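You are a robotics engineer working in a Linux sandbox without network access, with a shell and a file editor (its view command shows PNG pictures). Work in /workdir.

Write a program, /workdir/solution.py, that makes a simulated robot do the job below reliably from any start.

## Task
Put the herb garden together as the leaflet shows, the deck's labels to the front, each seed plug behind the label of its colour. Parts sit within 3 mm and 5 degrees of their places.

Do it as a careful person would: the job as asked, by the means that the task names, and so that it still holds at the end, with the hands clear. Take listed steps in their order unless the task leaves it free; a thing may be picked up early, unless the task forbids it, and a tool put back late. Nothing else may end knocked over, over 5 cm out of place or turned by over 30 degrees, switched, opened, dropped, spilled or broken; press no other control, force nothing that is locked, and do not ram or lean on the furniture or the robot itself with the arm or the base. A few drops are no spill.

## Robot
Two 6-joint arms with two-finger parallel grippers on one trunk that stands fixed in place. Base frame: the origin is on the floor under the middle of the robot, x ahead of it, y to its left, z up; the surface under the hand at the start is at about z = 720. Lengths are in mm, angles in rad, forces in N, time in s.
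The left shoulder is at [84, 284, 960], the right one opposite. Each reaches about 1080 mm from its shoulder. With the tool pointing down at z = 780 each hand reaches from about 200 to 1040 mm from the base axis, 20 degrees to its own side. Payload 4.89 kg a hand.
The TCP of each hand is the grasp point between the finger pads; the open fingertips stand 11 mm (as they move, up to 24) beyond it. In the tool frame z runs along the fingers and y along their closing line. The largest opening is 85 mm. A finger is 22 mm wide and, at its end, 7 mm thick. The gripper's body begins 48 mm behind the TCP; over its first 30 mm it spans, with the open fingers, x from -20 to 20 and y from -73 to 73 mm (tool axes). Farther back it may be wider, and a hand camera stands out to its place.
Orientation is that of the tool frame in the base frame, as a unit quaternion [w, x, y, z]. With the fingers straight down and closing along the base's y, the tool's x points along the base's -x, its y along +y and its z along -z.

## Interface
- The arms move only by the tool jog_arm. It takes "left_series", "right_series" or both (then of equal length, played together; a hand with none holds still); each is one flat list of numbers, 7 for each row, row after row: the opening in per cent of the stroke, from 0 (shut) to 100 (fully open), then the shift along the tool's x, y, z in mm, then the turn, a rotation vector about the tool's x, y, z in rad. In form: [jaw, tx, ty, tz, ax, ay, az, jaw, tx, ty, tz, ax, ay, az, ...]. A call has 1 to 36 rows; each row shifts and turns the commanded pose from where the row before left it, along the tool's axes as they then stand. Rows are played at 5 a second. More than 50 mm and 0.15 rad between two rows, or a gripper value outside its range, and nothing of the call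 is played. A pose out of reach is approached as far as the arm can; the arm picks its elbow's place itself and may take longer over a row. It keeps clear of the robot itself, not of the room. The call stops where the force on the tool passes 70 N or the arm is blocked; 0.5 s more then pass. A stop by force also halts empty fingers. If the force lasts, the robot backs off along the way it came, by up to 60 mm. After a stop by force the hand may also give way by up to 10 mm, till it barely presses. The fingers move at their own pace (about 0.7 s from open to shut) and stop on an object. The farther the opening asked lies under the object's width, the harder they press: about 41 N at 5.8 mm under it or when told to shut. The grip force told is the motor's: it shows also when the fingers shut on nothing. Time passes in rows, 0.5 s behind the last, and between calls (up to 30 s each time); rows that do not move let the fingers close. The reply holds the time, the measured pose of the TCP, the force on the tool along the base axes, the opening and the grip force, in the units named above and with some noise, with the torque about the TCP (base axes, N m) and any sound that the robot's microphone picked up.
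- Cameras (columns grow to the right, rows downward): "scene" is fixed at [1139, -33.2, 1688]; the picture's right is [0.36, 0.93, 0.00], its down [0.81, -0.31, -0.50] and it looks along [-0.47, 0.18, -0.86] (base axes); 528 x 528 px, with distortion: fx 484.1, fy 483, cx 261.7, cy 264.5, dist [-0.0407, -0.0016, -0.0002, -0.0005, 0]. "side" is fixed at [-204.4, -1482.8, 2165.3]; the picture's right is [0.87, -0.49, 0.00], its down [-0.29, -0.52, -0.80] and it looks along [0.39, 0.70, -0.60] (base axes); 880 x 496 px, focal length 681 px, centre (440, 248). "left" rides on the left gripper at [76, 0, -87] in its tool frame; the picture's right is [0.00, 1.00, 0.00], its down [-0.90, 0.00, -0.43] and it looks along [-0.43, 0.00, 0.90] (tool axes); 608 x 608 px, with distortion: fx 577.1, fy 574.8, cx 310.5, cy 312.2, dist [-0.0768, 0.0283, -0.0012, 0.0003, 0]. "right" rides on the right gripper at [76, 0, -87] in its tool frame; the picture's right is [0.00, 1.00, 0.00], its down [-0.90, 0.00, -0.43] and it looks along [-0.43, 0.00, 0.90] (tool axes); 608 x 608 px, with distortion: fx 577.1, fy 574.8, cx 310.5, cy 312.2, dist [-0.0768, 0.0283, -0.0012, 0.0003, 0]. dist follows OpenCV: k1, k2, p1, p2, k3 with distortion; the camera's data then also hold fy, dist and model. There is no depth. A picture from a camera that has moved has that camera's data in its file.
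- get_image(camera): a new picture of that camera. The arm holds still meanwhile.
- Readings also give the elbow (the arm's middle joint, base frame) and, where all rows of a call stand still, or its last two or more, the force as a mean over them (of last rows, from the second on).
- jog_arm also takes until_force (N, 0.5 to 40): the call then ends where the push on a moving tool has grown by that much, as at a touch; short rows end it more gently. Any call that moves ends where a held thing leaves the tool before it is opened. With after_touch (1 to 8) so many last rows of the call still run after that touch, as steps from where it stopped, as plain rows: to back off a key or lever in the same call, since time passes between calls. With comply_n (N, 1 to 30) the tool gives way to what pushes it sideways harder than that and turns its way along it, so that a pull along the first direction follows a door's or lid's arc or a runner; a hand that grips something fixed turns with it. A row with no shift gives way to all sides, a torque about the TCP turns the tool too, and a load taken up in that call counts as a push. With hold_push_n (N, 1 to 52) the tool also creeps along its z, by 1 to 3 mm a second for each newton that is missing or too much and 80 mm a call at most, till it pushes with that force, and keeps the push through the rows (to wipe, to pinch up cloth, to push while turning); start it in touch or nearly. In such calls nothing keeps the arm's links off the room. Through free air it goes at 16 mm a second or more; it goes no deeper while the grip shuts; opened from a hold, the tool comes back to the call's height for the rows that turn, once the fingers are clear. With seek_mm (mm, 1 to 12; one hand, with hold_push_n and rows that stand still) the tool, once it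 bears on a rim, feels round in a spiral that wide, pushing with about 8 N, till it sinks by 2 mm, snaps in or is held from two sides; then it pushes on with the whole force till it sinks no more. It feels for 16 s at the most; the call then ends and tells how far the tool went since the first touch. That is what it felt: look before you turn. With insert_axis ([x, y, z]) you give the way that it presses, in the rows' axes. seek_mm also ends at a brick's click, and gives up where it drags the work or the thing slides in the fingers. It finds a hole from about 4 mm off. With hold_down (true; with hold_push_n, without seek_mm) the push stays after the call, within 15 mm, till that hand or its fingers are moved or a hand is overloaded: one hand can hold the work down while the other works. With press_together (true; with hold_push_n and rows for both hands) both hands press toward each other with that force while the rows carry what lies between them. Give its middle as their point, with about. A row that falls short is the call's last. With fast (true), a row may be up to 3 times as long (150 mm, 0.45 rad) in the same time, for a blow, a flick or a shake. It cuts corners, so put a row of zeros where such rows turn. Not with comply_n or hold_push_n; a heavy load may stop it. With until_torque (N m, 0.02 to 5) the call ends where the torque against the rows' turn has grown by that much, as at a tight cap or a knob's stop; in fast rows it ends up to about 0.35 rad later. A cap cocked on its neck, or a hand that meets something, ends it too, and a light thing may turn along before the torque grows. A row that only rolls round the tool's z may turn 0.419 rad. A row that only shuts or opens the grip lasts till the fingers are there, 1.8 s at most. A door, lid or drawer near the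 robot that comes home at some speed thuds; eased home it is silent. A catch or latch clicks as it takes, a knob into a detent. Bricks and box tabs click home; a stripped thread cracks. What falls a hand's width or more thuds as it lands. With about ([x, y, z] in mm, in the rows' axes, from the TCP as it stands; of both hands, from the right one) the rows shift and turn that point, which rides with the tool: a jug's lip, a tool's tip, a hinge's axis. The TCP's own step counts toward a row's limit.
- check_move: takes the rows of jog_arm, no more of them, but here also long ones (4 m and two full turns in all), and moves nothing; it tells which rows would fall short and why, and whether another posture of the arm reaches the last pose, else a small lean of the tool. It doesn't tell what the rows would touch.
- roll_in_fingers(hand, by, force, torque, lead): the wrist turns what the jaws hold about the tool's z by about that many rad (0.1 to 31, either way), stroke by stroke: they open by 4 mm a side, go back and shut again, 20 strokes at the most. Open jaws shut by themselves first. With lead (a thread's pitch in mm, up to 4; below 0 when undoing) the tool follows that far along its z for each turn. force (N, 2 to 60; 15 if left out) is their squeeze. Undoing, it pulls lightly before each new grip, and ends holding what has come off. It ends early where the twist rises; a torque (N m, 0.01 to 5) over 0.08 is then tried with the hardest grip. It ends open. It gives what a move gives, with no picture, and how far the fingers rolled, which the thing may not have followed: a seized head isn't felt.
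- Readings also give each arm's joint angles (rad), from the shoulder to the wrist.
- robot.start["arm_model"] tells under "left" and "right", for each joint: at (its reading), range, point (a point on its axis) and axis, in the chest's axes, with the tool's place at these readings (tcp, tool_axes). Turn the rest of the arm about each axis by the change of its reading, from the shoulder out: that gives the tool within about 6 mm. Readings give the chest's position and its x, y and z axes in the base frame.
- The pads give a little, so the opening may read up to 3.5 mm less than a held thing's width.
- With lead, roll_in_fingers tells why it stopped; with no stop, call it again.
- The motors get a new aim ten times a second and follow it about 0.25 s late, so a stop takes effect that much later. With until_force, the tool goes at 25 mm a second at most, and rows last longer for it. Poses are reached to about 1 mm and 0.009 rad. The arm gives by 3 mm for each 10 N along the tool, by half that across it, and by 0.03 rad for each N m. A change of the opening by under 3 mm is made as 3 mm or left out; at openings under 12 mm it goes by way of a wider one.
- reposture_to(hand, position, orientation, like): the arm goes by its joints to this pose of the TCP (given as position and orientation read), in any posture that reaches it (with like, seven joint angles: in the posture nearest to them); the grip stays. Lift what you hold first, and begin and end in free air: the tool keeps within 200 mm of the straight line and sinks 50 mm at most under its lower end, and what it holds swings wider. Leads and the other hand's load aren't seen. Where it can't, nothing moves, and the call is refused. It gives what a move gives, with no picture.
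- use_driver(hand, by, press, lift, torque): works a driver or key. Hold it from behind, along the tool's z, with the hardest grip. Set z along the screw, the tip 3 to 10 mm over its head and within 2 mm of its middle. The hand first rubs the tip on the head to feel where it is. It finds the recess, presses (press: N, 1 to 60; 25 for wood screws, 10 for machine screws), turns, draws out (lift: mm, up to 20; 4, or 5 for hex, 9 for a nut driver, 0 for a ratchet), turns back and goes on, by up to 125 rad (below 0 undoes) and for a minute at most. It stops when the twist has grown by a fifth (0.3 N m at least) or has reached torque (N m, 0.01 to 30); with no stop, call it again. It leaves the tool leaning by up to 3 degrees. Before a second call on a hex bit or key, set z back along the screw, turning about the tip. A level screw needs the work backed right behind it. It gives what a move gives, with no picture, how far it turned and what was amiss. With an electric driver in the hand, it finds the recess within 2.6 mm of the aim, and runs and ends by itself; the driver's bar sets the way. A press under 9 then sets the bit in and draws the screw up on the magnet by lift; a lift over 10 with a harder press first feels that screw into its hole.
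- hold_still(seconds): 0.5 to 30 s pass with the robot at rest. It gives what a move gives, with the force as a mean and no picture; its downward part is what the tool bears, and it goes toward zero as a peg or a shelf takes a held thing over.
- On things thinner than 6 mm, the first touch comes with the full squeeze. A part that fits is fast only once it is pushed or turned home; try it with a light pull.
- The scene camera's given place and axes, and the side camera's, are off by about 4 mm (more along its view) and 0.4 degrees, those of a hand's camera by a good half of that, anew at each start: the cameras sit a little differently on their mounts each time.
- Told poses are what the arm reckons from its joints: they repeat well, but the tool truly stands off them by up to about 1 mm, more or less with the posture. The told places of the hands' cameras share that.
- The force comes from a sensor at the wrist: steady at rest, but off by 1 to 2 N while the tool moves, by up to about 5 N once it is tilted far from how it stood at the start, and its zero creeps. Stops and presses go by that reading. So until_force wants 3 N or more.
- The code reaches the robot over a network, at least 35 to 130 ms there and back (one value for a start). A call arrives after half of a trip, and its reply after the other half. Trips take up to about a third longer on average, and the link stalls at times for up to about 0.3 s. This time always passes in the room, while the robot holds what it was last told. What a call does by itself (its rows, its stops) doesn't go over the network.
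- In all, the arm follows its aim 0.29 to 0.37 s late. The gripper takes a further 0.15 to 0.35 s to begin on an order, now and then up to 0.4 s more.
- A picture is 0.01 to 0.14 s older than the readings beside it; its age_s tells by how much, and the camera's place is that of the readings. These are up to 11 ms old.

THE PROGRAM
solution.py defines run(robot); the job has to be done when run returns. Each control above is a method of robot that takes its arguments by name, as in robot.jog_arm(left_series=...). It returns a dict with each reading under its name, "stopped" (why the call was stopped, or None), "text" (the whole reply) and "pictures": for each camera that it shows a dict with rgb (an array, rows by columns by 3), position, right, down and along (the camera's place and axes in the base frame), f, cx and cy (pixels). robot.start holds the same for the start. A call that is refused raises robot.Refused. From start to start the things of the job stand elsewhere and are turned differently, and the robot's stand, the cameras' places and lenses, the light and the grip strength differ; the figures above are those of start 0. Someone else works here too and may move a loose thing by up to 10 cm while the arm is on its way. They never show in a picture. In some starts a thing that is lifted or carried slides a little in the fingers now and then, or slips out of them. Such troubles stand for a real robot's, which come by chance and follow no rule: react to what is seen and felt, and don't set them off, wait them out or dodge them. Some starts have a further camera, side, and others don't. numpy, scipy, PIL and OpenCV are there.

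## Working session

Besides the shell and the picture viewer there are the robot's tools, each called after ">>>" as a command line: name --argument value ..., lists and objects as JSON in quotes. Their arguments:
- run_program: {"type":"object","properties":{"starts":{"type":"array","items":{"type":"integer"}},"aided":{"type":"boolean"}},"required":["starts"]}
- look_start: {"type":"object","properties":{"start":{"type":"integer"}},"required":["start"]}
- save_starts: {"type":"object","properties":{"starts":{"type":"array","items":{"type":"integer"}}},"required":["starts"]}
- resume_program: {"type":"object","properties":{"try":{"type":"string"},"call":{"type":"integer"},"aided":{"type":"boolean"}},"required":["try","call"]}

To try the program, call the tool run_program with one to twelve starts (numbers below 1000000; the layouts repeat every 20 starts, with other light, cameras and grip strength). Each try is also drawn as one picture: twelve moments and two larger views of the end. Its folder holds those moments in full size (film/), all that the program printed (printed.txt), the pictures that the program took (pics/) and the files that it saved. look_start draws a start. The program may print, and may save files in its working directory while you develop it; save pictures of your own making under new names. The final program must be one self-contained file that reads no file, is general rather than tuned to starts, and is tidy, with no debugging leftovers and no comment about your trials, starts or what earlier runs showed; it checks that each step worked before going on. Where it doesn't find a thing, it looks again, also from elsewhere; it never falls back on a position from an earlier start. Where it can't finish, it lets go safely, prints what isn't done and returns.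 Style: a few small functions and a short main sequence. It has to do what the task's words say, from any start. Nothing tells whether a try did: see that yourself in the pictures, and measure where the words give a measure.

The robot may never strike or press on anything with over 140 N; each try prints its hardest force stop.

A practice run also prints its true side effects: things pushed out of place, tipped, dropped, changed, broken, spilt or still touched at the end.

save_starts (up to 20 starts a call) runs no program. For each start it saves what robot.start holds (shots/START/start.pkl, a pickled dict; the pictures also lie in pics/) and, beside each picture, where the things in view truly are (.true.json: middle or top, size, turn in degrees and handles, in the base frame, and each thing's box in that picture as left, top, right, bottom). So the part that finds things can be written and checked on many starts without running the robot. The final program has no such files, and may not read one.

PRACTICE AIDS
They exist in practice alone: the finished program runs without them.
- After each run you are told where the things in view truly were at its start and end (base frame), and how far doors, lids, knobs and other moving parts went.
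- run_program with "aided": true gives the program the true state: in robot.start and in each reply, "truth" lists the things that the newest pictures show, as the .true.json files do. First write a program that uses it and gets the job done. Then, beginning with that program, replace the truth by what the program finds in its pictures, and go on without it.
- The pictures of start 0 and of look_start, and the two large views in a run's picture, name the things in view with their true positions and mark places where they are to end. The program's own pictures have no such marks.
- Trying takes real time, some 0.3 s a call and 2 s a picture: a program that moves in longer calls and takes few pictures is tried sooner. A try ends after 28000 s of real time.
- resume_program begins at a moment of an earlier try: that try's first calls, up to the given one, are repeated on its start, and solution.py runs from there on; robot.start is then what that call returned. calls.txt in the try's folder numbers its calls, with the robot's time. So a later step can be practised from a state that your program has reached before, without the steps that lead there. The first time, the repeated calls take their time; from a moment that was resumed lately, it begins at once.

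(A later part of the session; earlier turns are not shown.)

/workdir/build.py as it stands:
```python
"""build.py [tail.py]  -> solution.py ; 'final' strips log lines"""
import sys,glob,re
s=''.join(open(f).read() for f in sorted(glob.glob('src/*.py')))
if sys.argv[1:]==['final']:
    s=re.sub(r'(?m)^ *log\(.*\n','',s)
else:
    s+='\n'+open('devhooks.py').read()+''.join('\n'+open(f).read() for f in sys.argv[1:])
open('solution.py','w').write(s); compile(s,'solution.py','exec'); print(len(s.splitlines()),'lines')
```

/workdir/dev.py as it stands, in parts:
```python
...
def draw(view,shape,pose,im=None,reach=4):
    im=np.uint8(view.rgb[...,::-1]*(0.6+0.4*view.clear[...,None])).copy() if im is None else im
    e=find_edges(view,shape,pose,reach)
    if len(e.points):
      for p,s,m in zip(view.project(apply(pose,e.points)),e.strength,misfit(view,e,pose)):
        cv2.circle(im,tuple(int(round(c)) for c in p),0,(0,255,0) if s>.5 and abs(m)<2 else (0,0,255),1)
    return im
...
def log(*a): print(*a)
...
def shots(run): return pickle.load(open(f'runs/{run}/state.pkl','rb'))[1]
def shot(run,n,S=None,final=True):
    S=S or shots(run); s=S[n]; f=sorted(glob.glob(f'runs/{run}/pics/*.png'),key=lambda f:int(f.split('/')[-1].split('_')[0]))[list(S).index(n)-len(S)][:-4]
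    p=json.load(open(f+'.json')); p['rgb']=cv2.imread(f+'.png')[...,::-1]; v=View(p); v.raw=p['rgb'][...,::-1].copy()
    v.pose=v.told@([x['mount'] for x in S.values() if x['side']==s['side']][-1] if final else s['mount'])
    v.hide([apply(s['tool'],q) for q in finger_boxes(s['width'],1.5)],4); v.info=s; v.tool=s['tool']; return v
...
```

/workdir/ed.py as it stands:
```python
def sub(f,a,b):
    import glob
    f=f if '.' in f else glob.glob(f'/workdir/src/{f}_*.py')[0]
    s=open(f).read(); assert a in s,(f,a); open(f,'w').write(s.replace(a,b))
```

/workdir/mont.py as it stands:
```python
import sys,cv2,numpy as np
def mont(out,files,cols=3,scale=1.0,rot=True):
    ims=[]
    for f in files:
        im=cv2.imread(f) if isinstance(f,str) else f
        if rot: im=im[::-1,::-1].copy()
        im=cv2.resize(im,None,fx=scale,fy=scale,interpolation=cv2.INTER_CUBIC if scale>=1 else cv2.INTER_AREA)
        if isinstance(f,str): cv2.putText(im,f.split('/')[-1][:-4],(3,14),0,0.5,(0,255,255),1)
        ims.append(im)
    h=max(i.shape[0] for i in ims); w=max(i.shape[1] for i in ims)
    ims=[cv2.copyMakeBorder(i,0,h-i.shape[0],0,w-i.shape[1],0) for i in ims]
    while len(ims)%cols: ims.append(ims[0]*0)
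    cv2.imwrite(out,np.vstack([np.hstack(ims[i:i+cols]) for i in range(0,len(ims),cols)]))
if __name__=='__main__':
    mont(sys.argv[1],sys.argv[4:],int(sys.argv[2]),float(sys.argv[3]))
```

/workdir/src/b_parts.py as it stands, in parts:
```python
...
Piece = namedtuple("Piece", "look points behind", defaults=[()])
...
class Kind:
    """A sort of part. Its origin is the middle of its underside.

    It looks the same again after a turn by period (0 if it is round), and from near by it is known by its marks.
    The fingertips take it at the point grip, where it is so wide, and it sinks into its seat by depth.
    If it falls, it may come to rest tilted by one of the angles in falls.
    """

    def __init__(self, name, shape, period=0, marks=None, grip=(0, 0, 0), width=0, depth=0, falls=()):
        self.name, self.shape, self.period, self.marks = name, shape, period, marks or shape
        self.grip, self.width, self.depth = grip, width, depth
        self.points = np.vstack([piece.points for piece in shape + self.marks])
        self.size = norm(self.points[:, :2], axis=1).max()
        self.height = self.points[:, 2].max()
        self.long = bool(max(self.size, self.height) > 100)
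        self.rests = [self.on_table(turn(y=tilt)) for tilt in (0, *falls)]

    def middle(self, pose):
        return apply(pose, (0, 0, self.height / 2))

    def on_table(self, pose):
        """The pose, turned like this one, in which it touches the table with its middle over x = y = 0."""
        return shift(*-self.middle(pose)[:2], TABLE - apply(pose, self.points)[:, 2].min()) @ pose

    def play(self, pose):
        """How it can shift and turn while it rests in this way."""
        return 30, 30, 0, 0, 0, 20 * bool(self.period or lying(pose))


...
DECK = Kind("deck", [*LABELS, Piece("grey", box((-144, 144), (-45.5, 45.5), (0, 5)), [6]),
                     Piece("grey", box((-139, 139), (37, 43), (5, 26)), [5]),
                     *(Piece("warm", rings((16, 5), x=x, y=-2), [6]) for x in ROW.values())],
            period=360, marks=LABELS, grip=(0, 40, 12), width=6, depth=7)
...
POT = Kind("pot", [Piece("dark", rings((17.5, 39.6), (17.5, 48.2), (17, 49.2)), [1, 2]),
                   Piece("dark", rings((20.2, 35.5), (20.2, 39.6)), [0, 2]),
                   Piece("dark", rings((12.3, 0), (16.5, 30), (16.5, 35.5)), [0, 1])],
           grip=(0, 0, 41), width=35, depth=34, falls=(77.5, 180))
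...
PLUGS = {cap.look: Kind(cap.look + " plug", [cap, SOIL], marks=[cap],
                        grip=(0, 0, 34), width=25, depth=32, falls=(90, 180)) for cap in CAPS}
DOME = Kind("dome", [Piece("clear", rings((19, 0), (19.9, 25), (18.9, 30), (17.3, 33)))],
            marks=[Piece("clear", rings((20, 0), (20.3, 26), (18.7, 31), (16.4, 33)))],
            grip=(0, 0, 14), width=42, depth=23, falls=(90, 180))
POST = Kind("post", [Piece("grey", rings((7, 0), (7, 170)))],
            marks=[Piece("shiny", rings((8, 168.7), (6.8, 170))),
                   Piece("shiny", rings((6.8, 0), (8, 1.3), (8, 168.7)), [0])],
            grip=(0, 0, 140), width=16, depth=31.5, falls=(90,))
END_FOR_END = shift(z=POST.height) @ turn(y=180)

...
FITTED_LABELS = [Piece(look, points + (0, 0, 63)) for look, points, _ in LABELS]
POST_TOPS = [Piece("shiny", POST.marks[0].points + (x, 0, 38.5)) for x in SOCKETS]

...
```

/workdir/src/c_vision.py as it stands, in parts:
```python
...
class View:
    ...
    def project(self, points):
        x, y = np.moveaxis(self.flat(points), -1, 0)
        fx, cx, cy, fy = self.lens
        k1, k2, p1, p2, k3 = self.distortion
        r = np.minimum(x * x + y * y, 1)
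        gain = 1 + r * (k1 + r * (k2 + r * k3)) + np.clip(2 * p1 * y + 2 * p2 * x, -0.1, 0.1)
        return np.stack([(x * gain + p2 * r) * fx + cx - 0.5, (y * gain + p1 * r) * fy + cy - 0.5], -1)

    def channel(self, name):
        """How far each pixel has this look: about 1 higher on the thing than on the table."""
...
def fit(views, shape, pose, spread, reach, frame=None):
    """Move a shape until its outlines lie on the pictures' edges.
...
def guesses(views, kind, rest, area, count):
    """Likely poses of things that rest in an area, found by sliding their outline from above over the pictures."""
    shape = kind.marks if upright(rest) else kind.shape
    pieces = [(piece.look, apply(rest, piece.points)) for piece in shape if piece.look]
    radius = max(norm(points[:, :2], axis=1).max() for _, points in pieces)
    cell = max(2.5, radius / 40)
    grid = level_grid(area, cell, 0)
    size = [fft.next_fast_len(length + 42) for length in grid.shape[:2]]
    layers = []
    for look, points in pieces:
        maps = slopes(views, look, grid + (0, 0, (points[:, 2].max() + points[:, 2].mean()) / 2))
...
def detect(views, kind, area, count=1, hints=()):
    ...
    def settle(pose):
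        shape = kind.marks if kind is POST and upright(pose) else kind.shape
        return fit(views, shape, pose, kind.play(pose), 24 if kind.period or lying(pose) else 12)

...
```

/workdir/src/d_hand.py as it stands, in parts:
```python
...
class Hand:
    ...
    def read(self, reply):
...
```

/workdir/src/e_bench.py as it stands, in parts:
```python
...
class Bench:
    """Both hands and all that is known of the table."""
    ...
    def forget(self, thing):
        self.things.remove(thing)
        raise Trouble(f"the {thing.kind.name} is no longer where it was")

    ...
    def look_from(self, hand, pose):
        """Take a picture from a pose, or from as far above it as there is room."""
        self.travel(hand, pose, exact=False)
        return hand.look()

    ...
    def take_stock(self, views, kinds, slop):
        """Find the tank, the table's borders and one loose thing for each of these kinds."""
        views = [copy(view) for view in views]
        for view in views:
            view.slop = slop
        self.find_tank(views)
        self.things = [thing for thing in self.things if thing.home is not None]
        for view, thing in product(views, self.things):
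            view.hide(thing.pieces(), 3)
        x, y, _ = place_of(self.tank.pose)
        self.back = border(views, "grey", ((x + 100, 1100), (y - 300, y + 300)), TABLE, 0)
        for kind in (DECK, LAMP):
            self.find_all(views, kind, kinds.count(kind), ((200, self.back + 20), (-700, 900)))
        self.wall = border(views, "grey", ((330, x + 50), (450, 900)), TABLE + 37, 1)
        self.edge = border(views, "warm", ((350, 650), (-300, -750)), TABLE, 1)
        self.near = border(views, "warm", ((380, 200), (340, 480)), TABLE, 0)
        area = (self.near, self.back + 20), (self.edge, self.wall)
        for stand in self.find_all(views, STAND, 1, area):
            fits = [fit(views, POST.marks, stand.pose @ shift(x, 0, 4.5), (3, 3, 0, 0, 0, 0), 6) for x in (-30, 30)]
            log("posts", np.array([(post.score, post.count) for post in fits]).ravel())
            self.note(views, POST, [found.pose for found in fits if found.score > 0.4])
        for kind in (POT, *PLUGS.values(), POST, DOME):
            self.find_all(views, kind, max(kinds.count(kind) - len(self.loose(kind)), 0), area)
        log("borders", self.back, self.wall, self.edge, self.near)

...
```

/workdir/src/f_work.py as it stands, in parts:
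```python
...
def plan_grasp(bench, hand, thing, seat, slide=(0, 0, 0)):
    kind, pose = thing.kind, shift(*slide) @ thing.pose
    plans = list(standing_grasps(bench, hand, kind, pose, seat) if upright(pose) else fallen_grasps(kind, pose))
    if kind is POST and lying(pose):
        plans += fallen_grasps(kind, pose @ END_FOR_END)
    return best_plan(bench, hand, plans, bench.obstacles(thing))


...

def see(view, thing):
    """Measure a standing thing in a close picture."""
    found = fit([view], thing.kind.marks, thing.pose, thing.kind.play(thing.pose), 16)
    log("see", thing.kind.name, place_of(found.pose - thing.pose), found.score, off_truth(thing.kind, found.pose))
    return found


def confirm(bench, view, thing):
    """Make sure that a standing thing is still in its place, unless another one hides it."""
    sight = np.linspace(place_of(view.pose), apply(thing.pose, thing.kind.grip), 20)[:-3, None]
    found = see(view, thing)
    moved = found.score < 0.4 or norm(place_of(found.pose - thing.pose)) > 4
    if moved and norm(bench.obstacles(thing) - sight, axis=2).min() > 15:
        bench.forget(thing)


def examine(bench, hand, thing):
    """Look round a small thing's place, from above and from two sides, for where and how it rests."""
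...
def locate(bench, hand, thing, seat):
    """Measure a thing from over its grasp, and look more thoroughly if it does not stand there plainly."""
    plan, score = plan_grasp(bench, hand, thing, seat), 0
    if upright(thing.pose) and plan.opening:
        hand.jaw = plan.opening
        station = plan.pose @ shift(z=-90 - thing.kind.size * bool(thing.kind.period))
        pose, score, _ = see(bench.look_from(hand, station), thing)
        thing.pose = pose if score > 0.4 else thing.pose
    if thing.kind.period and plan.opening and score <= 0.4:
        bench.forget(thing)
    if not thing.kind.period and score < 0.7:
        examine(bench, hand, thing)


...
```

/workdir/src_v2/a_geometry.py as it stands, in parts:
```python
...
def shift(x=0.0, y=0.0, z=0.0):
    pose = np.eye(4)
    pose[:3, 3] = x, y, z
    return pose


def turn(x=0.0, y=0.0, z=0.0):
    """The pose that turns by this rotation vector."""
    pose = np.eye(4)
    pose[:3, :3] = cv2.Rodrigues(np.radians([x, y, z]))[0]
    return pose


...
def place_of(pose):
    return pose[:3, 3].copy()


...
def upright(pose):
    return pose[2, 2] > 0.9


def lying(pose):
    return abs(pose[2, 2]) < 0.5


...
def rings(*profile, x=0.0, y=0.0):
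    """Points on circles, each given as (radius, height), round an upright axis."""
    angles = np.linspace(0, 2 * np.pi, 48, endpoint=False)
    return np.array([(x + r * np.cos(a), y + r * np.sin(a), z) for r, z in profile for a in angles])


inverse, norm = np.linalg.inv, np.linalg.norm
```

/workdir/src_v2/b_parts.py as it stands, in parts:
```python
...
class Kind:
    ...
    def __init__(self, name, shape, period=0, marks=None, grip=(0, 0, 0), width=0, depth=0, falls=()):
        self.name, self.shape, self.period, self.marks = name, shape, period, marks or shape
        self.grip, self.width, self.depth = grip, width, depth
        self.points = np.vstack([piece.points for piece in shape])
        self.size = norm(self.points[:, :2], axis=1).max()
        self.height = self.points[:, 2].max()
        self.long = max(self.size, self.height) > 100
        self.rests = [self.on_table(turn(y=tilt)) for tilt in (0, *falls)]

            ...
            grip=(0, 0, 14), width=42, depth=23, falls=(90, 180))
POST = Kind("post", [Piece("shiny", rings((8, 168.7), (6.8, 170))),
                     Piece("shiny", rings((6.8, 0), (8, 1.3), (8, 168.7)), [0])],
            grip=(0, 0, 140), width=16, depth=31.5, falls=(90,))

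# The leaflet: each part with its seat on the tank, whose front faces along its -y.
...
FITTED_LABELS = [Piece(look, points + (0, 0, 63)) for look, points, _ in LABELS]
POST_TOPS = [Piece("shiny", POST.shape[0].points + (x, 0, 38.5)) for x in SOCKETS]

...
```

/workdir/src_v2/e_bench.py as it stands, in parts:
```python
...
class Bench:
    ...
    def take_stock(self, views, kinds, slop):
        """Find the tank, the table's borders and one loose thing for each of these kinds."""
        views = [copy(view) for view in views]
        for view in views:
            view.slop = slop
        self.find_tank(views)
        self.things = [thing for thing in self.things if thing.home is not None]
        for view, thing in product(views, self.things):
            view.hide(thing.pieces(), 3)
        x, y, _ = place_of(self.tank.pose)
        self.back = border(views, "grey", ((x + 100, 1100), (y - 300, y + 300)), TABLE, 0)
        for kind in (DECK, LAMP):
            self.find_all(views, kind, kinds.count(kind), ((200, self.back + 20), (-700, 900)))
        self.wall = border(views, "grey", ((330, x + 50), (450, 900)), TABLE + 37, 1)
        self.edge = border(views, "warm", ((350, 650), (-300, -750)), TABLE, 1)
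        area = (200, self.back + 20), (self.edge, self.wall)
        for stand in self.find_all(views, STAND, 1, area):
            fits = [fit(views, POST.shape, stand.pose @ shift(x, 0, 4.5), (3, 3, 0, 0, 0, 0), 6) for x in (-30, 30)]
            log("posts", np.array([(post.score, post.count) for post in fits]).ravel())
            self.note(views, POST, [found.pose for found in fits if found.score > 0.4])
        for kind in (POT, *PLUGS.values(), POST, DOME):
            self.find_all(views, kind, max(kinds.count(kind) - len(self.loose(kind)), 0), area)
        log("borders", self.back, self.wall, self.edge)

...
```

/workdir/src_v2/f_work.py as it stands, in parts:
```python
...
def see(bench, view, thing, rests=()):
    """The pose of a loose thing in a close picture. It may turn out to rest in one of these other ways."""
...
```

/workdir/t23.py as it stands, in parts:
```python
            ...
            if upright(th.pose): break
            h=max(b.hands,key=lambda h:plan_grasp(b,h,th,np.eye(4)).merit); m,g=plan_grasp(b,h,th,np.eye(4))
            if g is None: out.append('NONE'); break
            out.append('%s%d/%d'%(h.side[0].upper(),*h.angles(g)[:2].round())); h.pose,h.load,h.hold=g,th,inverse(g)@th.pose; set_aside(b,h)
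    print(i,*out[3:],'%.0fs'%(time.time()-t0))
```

```bash
cd /workdir && python3 - <<'EOF'
from ed import sub
sub('e','((380, 200), (340, 480))','((320, 200), (340, 480))')
EOF
grep -h "see .*tilt \(1[0-9][0-9]\|[6-9][0-9]\)" runs/019_*/log.txt runs/020_*/log.txt | grep -v plug | cut -c1-140 | head -40; echo; grep -H "see dome.*tilt 180" runs/0*/log.txt | cut -c1-50; for k in pot plug dome post deck lamp; do echo -n "$k: "; cat runs/020_*/log.txt | grep -B1 "PICK.* $k .*\[0. 0. 1.\]\|PICK $k .*\[0. 0. 1.\]" | grep " see " | sed 's/.*see [a-z ]*\[[^]]*\] \([0-9.]*\).*/\1/' | sort -n | awk '{a[NR]=$1} END{print NR, a[1],a[2],a[3],a[4],a[5],a[6],"p25",a[int(NR/4)],"med",a[int(NR/2)]}'; done
```

```text
[287 548s] see pot [-4.1 -5.82 0. ] 0.23 other 0.26 -0.22 truth-me [ 3.6 17.4 -6.6] tilt 77
[327 628s] see pot [0.28 0.59 0. ] 0.91 truth-me [-0.2 -0.2 0.6] tilt 77
[331 635s] see pot [-0.09 -0.32 0. ] 0.87 truth-me [-0.1 0.1 0.6] tilt 77
[361 691s] see pot [-2.25 0.27 0. ] 0.19 other 0.49 -0.22 truth-me [ 3. 9.4 -6.6] tilt 77
[385 740s] see pot [-1.05 -0.28 0. ] 0.2 other 0.81 -0.22 truth-me [ 3.4 9.1 -6.6] tilt 77
[425 825s] see pot [4.2 0.31 0. ] 0.35 other 0.91 -0.91 truth-me [-5. 3.9 0.6] tilt 77
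[302 574s] see pot [ 0.93 -0.01 0. ] 0.88 truth-me [ 0. -0.2 0.6] tilt 77
[306 581s] see pot [0.25 0.24 0. ] 0.88 truth-me [-0.2 -0.4 0.6] tilt 77
[336 639s] see pot [ 2.14 -2.48 0. ] 0.11 other 1.0 -0.22 truth-me [-5. 8.1 -6.6] tilt 77
[340 646s] see pot [0.33 0.04 0. ] 0.99 truth-me [-1. 0.3 0.6] tilt 77
[350 664s] see pot [0.06 0.6 0. ] 0.97 truth-me [-0.9 0.2 0.5] tilt 77
[354 671s] see pot [-0.07 -5.23 0. ] 0.93 truth-me [-1.1 2. 0.5] tilt 77
[557 1043s] see dome [ 0.97 -0.19 0. ] 0.67 other 0.67 1.0 truth-me [-115.4 -38.4 3.5] tilt 90
[561 1049s] see dome [-0.85 0.04 0. ] 0.9 truth-me [-114.5 -38.4 3.5] tilt 90
[598 1134s] see dome [ 2.24 -1.88 0. ] 0.39 other 0.78 -0.04 truth-me [-2.1 1.2 0.1] tilt 90
[602 1143s] see dome [ 1.51 -0.5 0. ] 0.63 truth-me [ 0.1 -0.3 0.1] tilt 90
[119 214s] see dome [0.37 0.6 0. ] 0.63 other 0.63 1.0 truth-me [ 25.3 -100.3 4.5] tilt 90
[123 220s] see dome [-0.06 -0.47 0. ] 0.06 truth-me [ 25.4 -99.9 4.5] tilt 90
[182 338s] see pot [0.15 0.35 0. ] 0.87 truth-me [0.4 0.5 0.6] tilt 77
[186 345s] see pot [-0.09 -0.41 0. ] 0.89 truth-me [0.5 0.9 0.6] tilt 77
[182 334s] see pot [0.79 0.19 0. ] 0.89 truth-me [-0.4 0.2 0.6] tilt 77
[186 340s] see pot [-0.24 0.22 0. ] 0.89 truth-me [-0.1 0. 0.6] tilt 77
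[196 358s] see pot [ 0.27 -2.61 0. ] 0.9 truth-me [-0.2 -0.2 -0.4] tilt 78
[200 365s] see pot [ 0.61 -0.11 0. ] 0.85 truth-me [-0.9 -0.1 -0.4] tilt 78
[504 899s] see dome [1.93 1.25 0. ] 0.62 other 0.96 -1.0 truth-me [-4.1 -0.2 -0.5] tilt 180
[508 906s] see dome [ 1.17 -0.09 0. ] 0.74 truth-me [-3.3 0.6 -0.5] tilt 180
[518 926s] see dome [ 3.29 -2.99 0. ] 0.97 truth-me [-2.3 1.3 1.1] tilt 90
[522 933s] see dome [ 2.73 -3.3 0. ] 0.5 truth-me [-5.2 2.1 1.1] tilt 90
[431 810s] see dome [2.82 1.22 0. ] 0.41 other 0.69 0.0 truth-me [ 0.4 -1.8 3.5] tilt 90
[453 854s] see dome [ 0.53 -0.1 0. ] 0.48 other 0.6 0.0 truth-me [ 0.5 -1.9 3.5] tilt 90
[457 861s] see dome [ 0.55 -0.7 0. ] 0.34 truth-me [-0.1 -1.2 3.5] tilt 90
[479 906s] see dome [1.83 0.35 0. ] 0.54 other 0.6 0.0 truth-me [ 0.3 -2. 3.5] tilt 90
[483 914s] see dome [-0.84 0.08 0. ] 0.35 truth-me [ 1.1 -2.1 3.5] tilt 90
[505 958s] see dome [-0.65 -0.29 0. ] 0.44 other 0.61 0.0 truth-me [ 0.6 -2.5 3.5] tilt 90
[212 381s] see pot [-0.28 0.09 0. ] 0.9 truth-me [-0.8 0.1 0.6] tilt 77
[216 387s] see pot [-0.1 0.16 0. ] 0.83 truth-me [-0.7 -0.1 0.6] tilt 77
[226 407s] see pot [ 3.54 -0.23 0. ] 0.88 truth-me [-1.5 0.2 -0.4] tilt 78
[230 414s] see pot [-0.26 -0.52 0. ] 0.79 truth-me [-1.3 0.7 -0.4] tilt 78
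[182 342s] see pot [0.27 1.18 0. ] 0.92 truth-me [-1.5 -0.6 0.6] tilt 77
[186 349s] see pot [-0.18 0.02 0. ] 0.82 truth-me [-1.3 -0.5 0.6] tilt 77

runs/017_start4/log.txt:[336 573s] see dome [ 2.39
runs/017_start4/log.txt:[358 615s] see dome [ 0.59
runs/017_start4/log.txt:[362 621s] see dome [ 0.86
runs/020_start1/log.txt:[504 899s] see dome [1.93 
runs/020_start1/log.txt:[508 906s] see dome [ 1.17
pot: 50 0.89 0.94 0.97 0.97 0.98 0.99 p25 1.0 med 1.0
plug: 57 1.0 1.0 1.0 1.0 1.0 1.0 p25 1.0 med 1.0
dome: 49 0.48 0.53 0.54 0.54 0.54 0.54 p25 0.58 med 0.61
post: 20 0.53 0.56 0.74 0.79 0.8 0.8 p25 0.8 med 0.83
deck: 12 0.95 0.98 0.99 0.99 1.0 1.0 p25 0.99 med 1.0
lamp: 6 1.0 1.0 1.0 1.0 1.0 1.0 p25 1.0 med 1.0
```

```bash
cd /workdir && cat > t30.py <<'EOF'
from dev import *
import re
def hover(r,k=0):
    L=open(f'runs/{r}/log.txt').read(); return int(re.findall(r'\[(\d+) \d+s\] PICK dome',L)[k])
cases=[(r,hover(r)) for r in ('020_start14','020_start19','020_start16')]+[('017_start4',358),('020_start1',504),('020_start1',518)]
A=[];B=[];C=[]
for r,n in cases:
    v=shot(r,n); t=min((t for t in v.info['truth'] if 'dome' in t['name']),key=lambda t:norm(v.project(np.array(t['centre'],float))-304),default=None)
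    P=min((P for a,P,h in v.info['things'] if a=='dome'),key=lambda P:norm(v.project(place_of(P))-304))
    f=fit([v],DOME.marks,P,DOME.play(P),16); g=fit([v],DOME.shape,P,DOME.play(P),16); print(r,n,'marks %.2f shape %.2f'%(f.score,g.score))
    c=np.int32(v.project(DOME.middle(f.pose))); sl=np.s_[c[1]-75:c[1]+75,c[0]-75:c[0]+75]
    ch=v.channel('clear')[sl]; 
    A.append(v.raw[sl][::-1,::-1].copy()); B.append(draw(v,DOME.marks,f.pose,cv2.cvtColor(np.uint8(np.clip(80+100*(v.channel('clear')-np.median(ch[:5])),0,255)),cv2.COLOR_GRAY2BGR))[sl][::-1,::-1].copy())
mont('v/a.png',A+B,6,1.7,False)
EOF
python3 t30.py
```

```text
020_start14 271 marks 0.73 shape 0.83
020_start19 297 marks 0.70 shape 0.85
020_start16 272 marks 0.61 shape 0.88
017_start4 358 marks 0.56 shape 0.47
020_start1 504 marks 0.62 shape 0.47
020_start1 518 marks 0.97 shape 0.91
```

View /workdir/v/a.png

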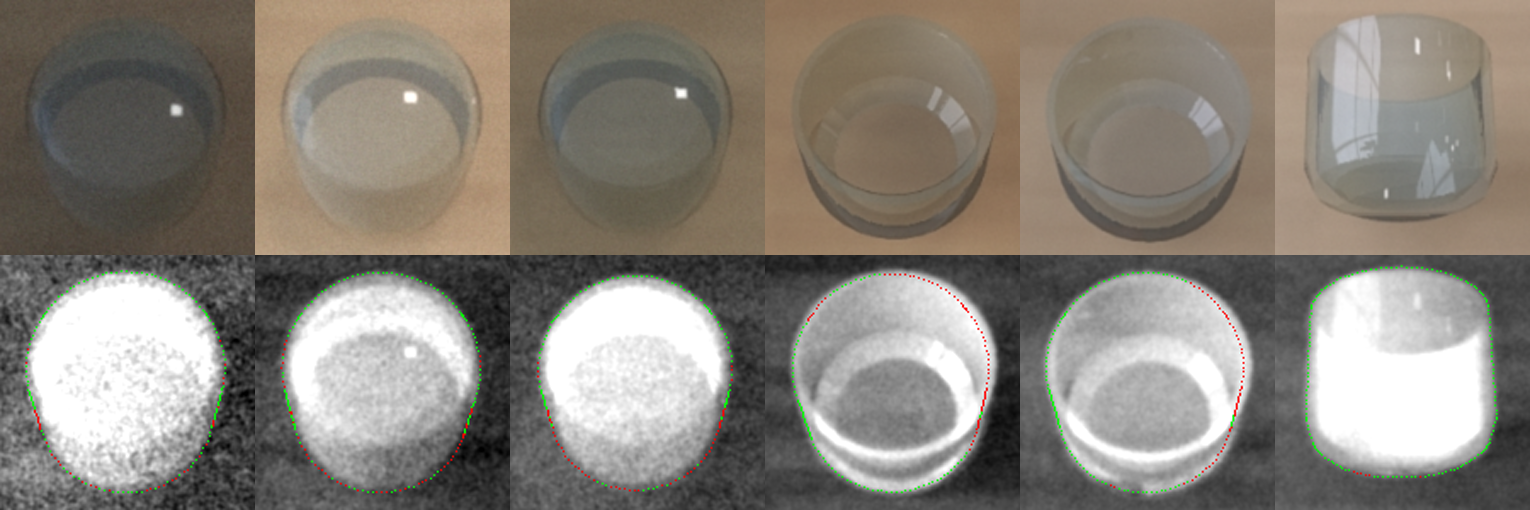

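```bash
cd /workdir && cat > t31.py <<'EOF'
from dev import *
import re
V={'shape':DOME.shape,'marks':DOME.marks,'hyb':[Piece("clear", rings((19, 0), (20.2, 26), (18.7, 31), (16.4, 33)))]}
R={}
for r in [d[5:] for d in glob.glob('runs/020_*')+glob.glob('runs/019_start[89]')+glob.glob('runs/019_start1[01]')]:
    S=shots(r); ns=list(S)
    for n in map(int,re.findall(r'\[(\d+) \d+s\] PICK dome.*\[0. 0. 1.\]',open(f'runs/{r}/log.txt').read())):
      for j,tag in enumerate(('hover','grasp','hold')):
        v=shot(r,ns[ns.index(n)+j],S)
        ts=[t for t in v.info['truth'] if 'dome' in t['name']]
        Ps=[P for a,P,h in v.info['things'] if a=='dome' and h is None]
        if not Ps: continue
        P=min(Ps,key=lambda P:norm(place_of(P-v.tool)))
        t=min(ts,key=lambda t:norm(t['centre']-DOME.middle(P)),default=None)
        ok=t and norm(t['centre']-DOME.middle(P))<9
        if ok and t.get('tilt',0)>20: continue
        for k,sh in V.items():
            f=fit([v],sh,P,DOME.play(P) if j<2 else (.3,1,5,0,0,0),16,None if j<2 else v.tool)
            R.setdefault((tag,k),[]).append((f.score,*((t['centre']-DOME.middle(f.pose)) if ok else [np.nan]*3)))
for k,a in R.items():
    a=np.array(a); print(k,len(a),np.percentile(a[:,0],[0,5,25,50]),np.nanmean(a[:,1:],0),np.nanstd(a[:,1:],0))
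for r,n,rest in (('017_start4',358,2),('017_start4',336,2),('020_start1',504,2),('020_start1',518,1),('019_start4',598,1)):
    v=shot(r,n); P=min((P for a,P,h in v.info['things'] if a=='dome' and h is None),key=lambda P:norm(v.project(place_of(P))-304)); sp=shift(*DOME.middle(P)[:2])
    for v.slop in (2,3): print(r,n,rest,v.slop,{k:[round(float(max(fit([v],sh,sp@turn(z=y)@q,DOME.play(q),16).score for y in range(0,360,20 if lying(q) else 360))),2) for q in DOME.rests] for k,sh in V.items()})
EOF
python3 t31.py
```

```text
('hover', 'shape') 67 [0.73 0.79 0.87 0.89] [-0.29  0.02 -0.5 ] [1.01 1.23 0.  ]
('hover', 'marks') 67 [0.53 0.55 0.59 0.62] [-0.34  0.01 -0.5 ] [1.07 1.26 0.  ]
('hover', 'hyb') 67 [0.68 0.81 0.87 0.9 ] [-0.09  0.01 -0.5 ] [1.02 1.23 0.  ]
('grasp', 'shape') 67 [0.43 0.49 0.57 0.61] [ 0.23  0.03 -0.5 ] [1.11 1.23 0.  ]
('grasp', 'marks') 67 [0.5  0.52 0.73 0.84] [ 0.1   0.04 -0.5 ] [1.07 1.22 0.  ]
('grasp', 'hyb') 67 [0.48 0.6  0.67 0.71] [ 0.1   0.01 -0.5 ] [1.03 1.23 0.  ]
('hold', 'shape') 67 [0.39 0.6  0.74 0.81] [ 0.91  0.05 -0.1 ] [1.15 1.   0.67]
('hold', 'marks') 67 [0.85 0.89 0.96 0.98] [-0.07 -0.02  0.35] [1.07 1.2  0.64]
('hold', 'hyb') 67 [0.39 0.45 0.65 0.79] [ 0.96  0.04 -0.52] [1.13 1.1  0.71]
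017_start4 358 2 2 {'shape': [0.47, 0.43, 0.45], 'marks': [0.56, 0.45, 0.98], 'hyb': [0.43, 0.43, 0.49]}
017_start4 358 2 3 {'shape': [0.56, 0.58, 0.58], 'marks': [0.75, 0.56, 1.0], 'hyb': [0.56, 0.58, 0.75]}
017_start4 336 2 2 {'shape': [0.47, 0.44, 0.43], 'marks': [0.62, 0.42, 0.95], 'hyb': [0.33, 0.42, 0.52]}
017_start4 336 2 3 {'shape': [0.56, 0.56, 0.65], 'marks': [0.71, 0.56, 0.99], 'hyb': [0.55, 0.59, 0.74]}
020_start1 504 2 2 {'shape': [0.47, 0.44, 0.41], 'marks': [0.62, 0.46, 0.96], 'hyb': [0.47, 0.48, 0.58]}
020_start1 504 2 3 {'shape': [0.62, 0.59, 0.68], 'marks': [0.74, 0.58, 0.97], 'hyb': [0.62, 0.59, 0.72]}
020_start1 518 1 2 {'shape': [0.57, 0.9, 0.56], 'marks': [0.54, 0.97, 0.57], 'hyb': [0.53, 0.92, 0.55]}
020_start1 518 1 3 {'shape': [0.76, 0.99, 0.8], 'marks': [0.72, 0.98, 0.76], 'hyb': [0.74, 0.99, 0.73]}
019_start4 598 1 2 {'shape': [0.37, 0.7, 0.41], 'marks': [0.34, 0.76, 0.36], 'hyb': [0.39, 0.77, 0.41]}
019_start4 598 1 3 {'shape': [0.53, 0.9, 0.49], 'marks': [0.44, 0.85, 0.49], 'hyb': [0.49, 0.88, 0.52]}
```

```bash
cd /workdir && python3 - <<'EOF'
from ed import sub
sub('b','''POST = Kind("post", [Piece("grey", rings((7, 0), (7, 170)))],
            marks=[Piece("shiny", rings((8, 168.7), (6.8, 170))),
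                   Piece("shiny", rings((6.8, 0), (8, 1.3), (8, 168.7)), [0])],
            grip=(0, 0, 140), width=16, depth=31.5, falls=(90,))
''','''POST = Kind("post", [Piece("shiny", rings((8, 168.7), (6.8, 170))),
                     Piece("shiny", rings((6.8, 0), (8, 1.3), (8, 168.7)), [0])],
            grip=(0, 0, 140), width=16, depth=31.5, falls=(90,), fallen=[Piece("grey", rings((7, 0), (7, 170)))])
''')
sub('b','''DOME = Kind("dome", [Piece("clear", rings((19, 0), (19.9, 25), (18.9, 30), (17.3, 33)))],
            marks=[Piece("clear", rings((20, 0), (20.3, 26), (18.7, 31), (16.4, 33)))],
            grip=(0, 0, 14), width=42, depth=23, falls=(90, 180))
''','''SHELL = [Piece("clear", rings((20, 0), (20.3, 26), (18.7, 31), (16.4, 33)))]
DOME = Kind("dome", [Piece("clear", rings((19, 0), (19.9, 25), (18.9, 30), (17.3, 33)))], marks=SHELL,
            grip=(0, 0, 14), width=42, depth=23, falls=(90, 180), fallen=SHELL)
''')
sub('b','POST.marks[0].points','POST.shape[0].points')
sub('b','for piece in shape + self.marks])','for piece in shape])')
sub('b','depth=0, falls=()):','depth=0, falls=(), fallen=None):')
sub('b','''        self.name, self.shape, self.period, self.marks = name, shape, period, marks or shape
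        self.grip, self.width, self.depth = grip, width, depth
''','''        self.name, self.period, self.grip, self.width, self.depth = name, period, grip, width, depth
        self.shape, self.marks, self.fallen = shape, marks or shape, fallen or shape
''')
sub('b','If it falls, it may come to rest tilted by one of the angles in falls.','If it falls, it may come to rest tilted by one of the angles in falls, and then it has the shape fallen.')
sub('c','shape = kind.marks if kind is POST and upright(pose) else kind.shape','shape = kind.shape if upright(pose) else kind.fallen')
sub('c','shape = kind.marks if upright(rest) else kind.shape','shape = kind.marks if upright(rest) else kind.fallen')
sub('e','fit(views, POST.marks, stand','fit(views, POST.shape, stand')
sub('f','''def see(view, thing):
    """Measure a standing thing in a close picture."""
    found = fit([view], thing.kind.marks, thing.pose''','''def see(view, thing, shape):
    """Measure a standing thing in a close picture."""
    found = fit([view], shape, thing.pose''')
sub('f','found = see(view, thing)\n','found = see(view, thing, thing.kind.marks)\n')
sub('f','''    plan, score = plan_grasp(bench, hand, thing, seat), 0
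    if upright(thing.pose) and plan.opening:
        hand.jaw = plan.opening
        station = plan.pose @ shift(z=-90 - thing.kind.size * bool(thing.kind.period))
        pose, score, _ = see(bench.look_from(hand, station), thing)
        thing.pose = pose if score > 0.4 else thing.pose
    if thing.kind.period and plan.opening and score <= 0.4:
        bench.forget(thing)
    if not thing.kind.period and score < 0.7:
        examine(bench, hand, thing)
''','''    kind, plan = thing.kind, plan_grasp(bench, hand, thing, seat)
    if upright(thing.pose) and plan.pose is not None:
        hand.jaw = plan.opening
        view = bench.look_from(hand, plan.pose @ shift(z=-90 - kind.size * bool(kind.period)))
        found = see(view, thing, kind.shape if kind is DOME else kind.marks)
        if found.score > 0.68:
            thing.pose = found.pose
            return
        if kind.period:
            bench.forget(thing)
    if not kind.period:
        examine(bench, hand, thing)
''')
EOF
cat > x6.py <<'EOF'
LEAFLET=LEAFLET[:1]+LEAFLET[-3:]
_ts=Bench.take_stock
ALL=[DECK]+[POT]*5+list(PLUGS.values())+[DOME]*5
Bench.take_stock=lambda s,v,k,slop: _ts(s,v,k if slop==8 else k+ALL[1:],slop)
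EOF
sed -i 's/plan_grasp(b,h,th,np.eye(4)).merit); m,g=plan_grasp/-plan_grasp(b,h,th,np.eye(4)).cost); m,g,o=plan_grasp/; s/h.pose,h.load,h.hold=g,th,inverse(g)@th.pose;/h.pose,h.load,h.hold,h.width=g,th,inverse(g)@th.pose,k.width;/' t23.py; timeout 500 python3 t23.py | cut -c1-200; python3 build.py x6.py
```

```text
0 |dome L15/25 >428,60,0 L0/-50 >445,25,0 |dome R6/-50 >550,95,0 2s
1 |plug L-22/-50 >464,-29,-44 L-45/-50 >515,-9,0 |pot L-14/40 >434,95,0 L0/40 >445,60,0 2s
2 |plug R1/0 >340,-10,0 L-60/40 >340,11,90 R90/40 >340,-10,-90 |plug R-51/-50 >620,-233,-90 R90/40 >620,-150,-90 3s
3 |pot L63/-50 >410,-45,0 |plug L-15/40 >431,-150,0 L0/40 >480,-115,0 2s
4 |plug R10/0 >458,60,0 L0/-50 >515,60,0 |plug L45/0 >318,-10,0 L0/-50 >410,-10,0 3s
5 |dome L-78/40 >410,8,-89 L-90/40 >340,-9,0 |plug R-1/-50 >445,-10,0 2s
6 |plug R-66/-50 >359,79,44 L-135/40 >375,95,0 |plug R8/40 >536,-290,0 R0/40 >340,-9,0 2s
7 |pot L-70/40 >392,-132,-44 L-45/40 >340,-9,0 |dome R-8/-50 >363,-103,-45 L-45/-50 >410,95,0 2s
8 |dome R6/40 >461,-9,0 L0/40 >410,-9,0 |pot L9/40 >469,130,0 L0/40 >480,95,0 3s
9 |pot L4/-50 >490,-9,0 L0/-50 >515,-9,0 |plug L-39/40 >515,-115,0 2s
10 |pot L44/0 >504,-10,0 L0/40 >480,-10,0 |plug R30/25 >353,-80,0 L0/-50 >410,60,0 3s
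11 |plug L-34/40 >410,283,-90 L-90/40 >340,-115,0 |dome R-9/-50 >410,253,90 L-90/40 >340,305,0 3s
12 |dome L-18/0 >531,24,0 L0/40 >445,24,-45 |plug L17/40 >445,151,89 L90/40 >410,-185,0 3s
13 |plug R-34/-50 >340,38,90 L-90/40 >340,24,-45 |dome L33/-50 >655,-255,0 2s
14 |dome L62/40 >375,-10,0 |plug L72/0 >480,-10,0 L-30/40 >480,11,90 L90/40 >410,95,0 3s
15 |pot L-52/-50 >375,119,-90 L90/40 >340,-9,0 |pot L-86/-50 >392,217,-134 L45/40 >340,130,0 4s
16 |pot R150/40 >445,175,-90 L-90/40 >375,165,0 |dome L-27/-50 >433,293,45 L45/-50 >550,340,0 3s
17 |dome R-18/0 >463,-9,0 L0/-50 >515,-9,0 |plug R93/40 >480,95,0 2s
18 |pot L-47/-50 >357,-27,-45 L-45/-50 >410,60,0 |dome L-31/40 >340,-80,0 2s
19 |pot L-24/25 >455,60,0 L0/-50 >550,25,0 |plug L82/0 >466,25,0 L0/40 >445,95,0 3s
1215 lines
```

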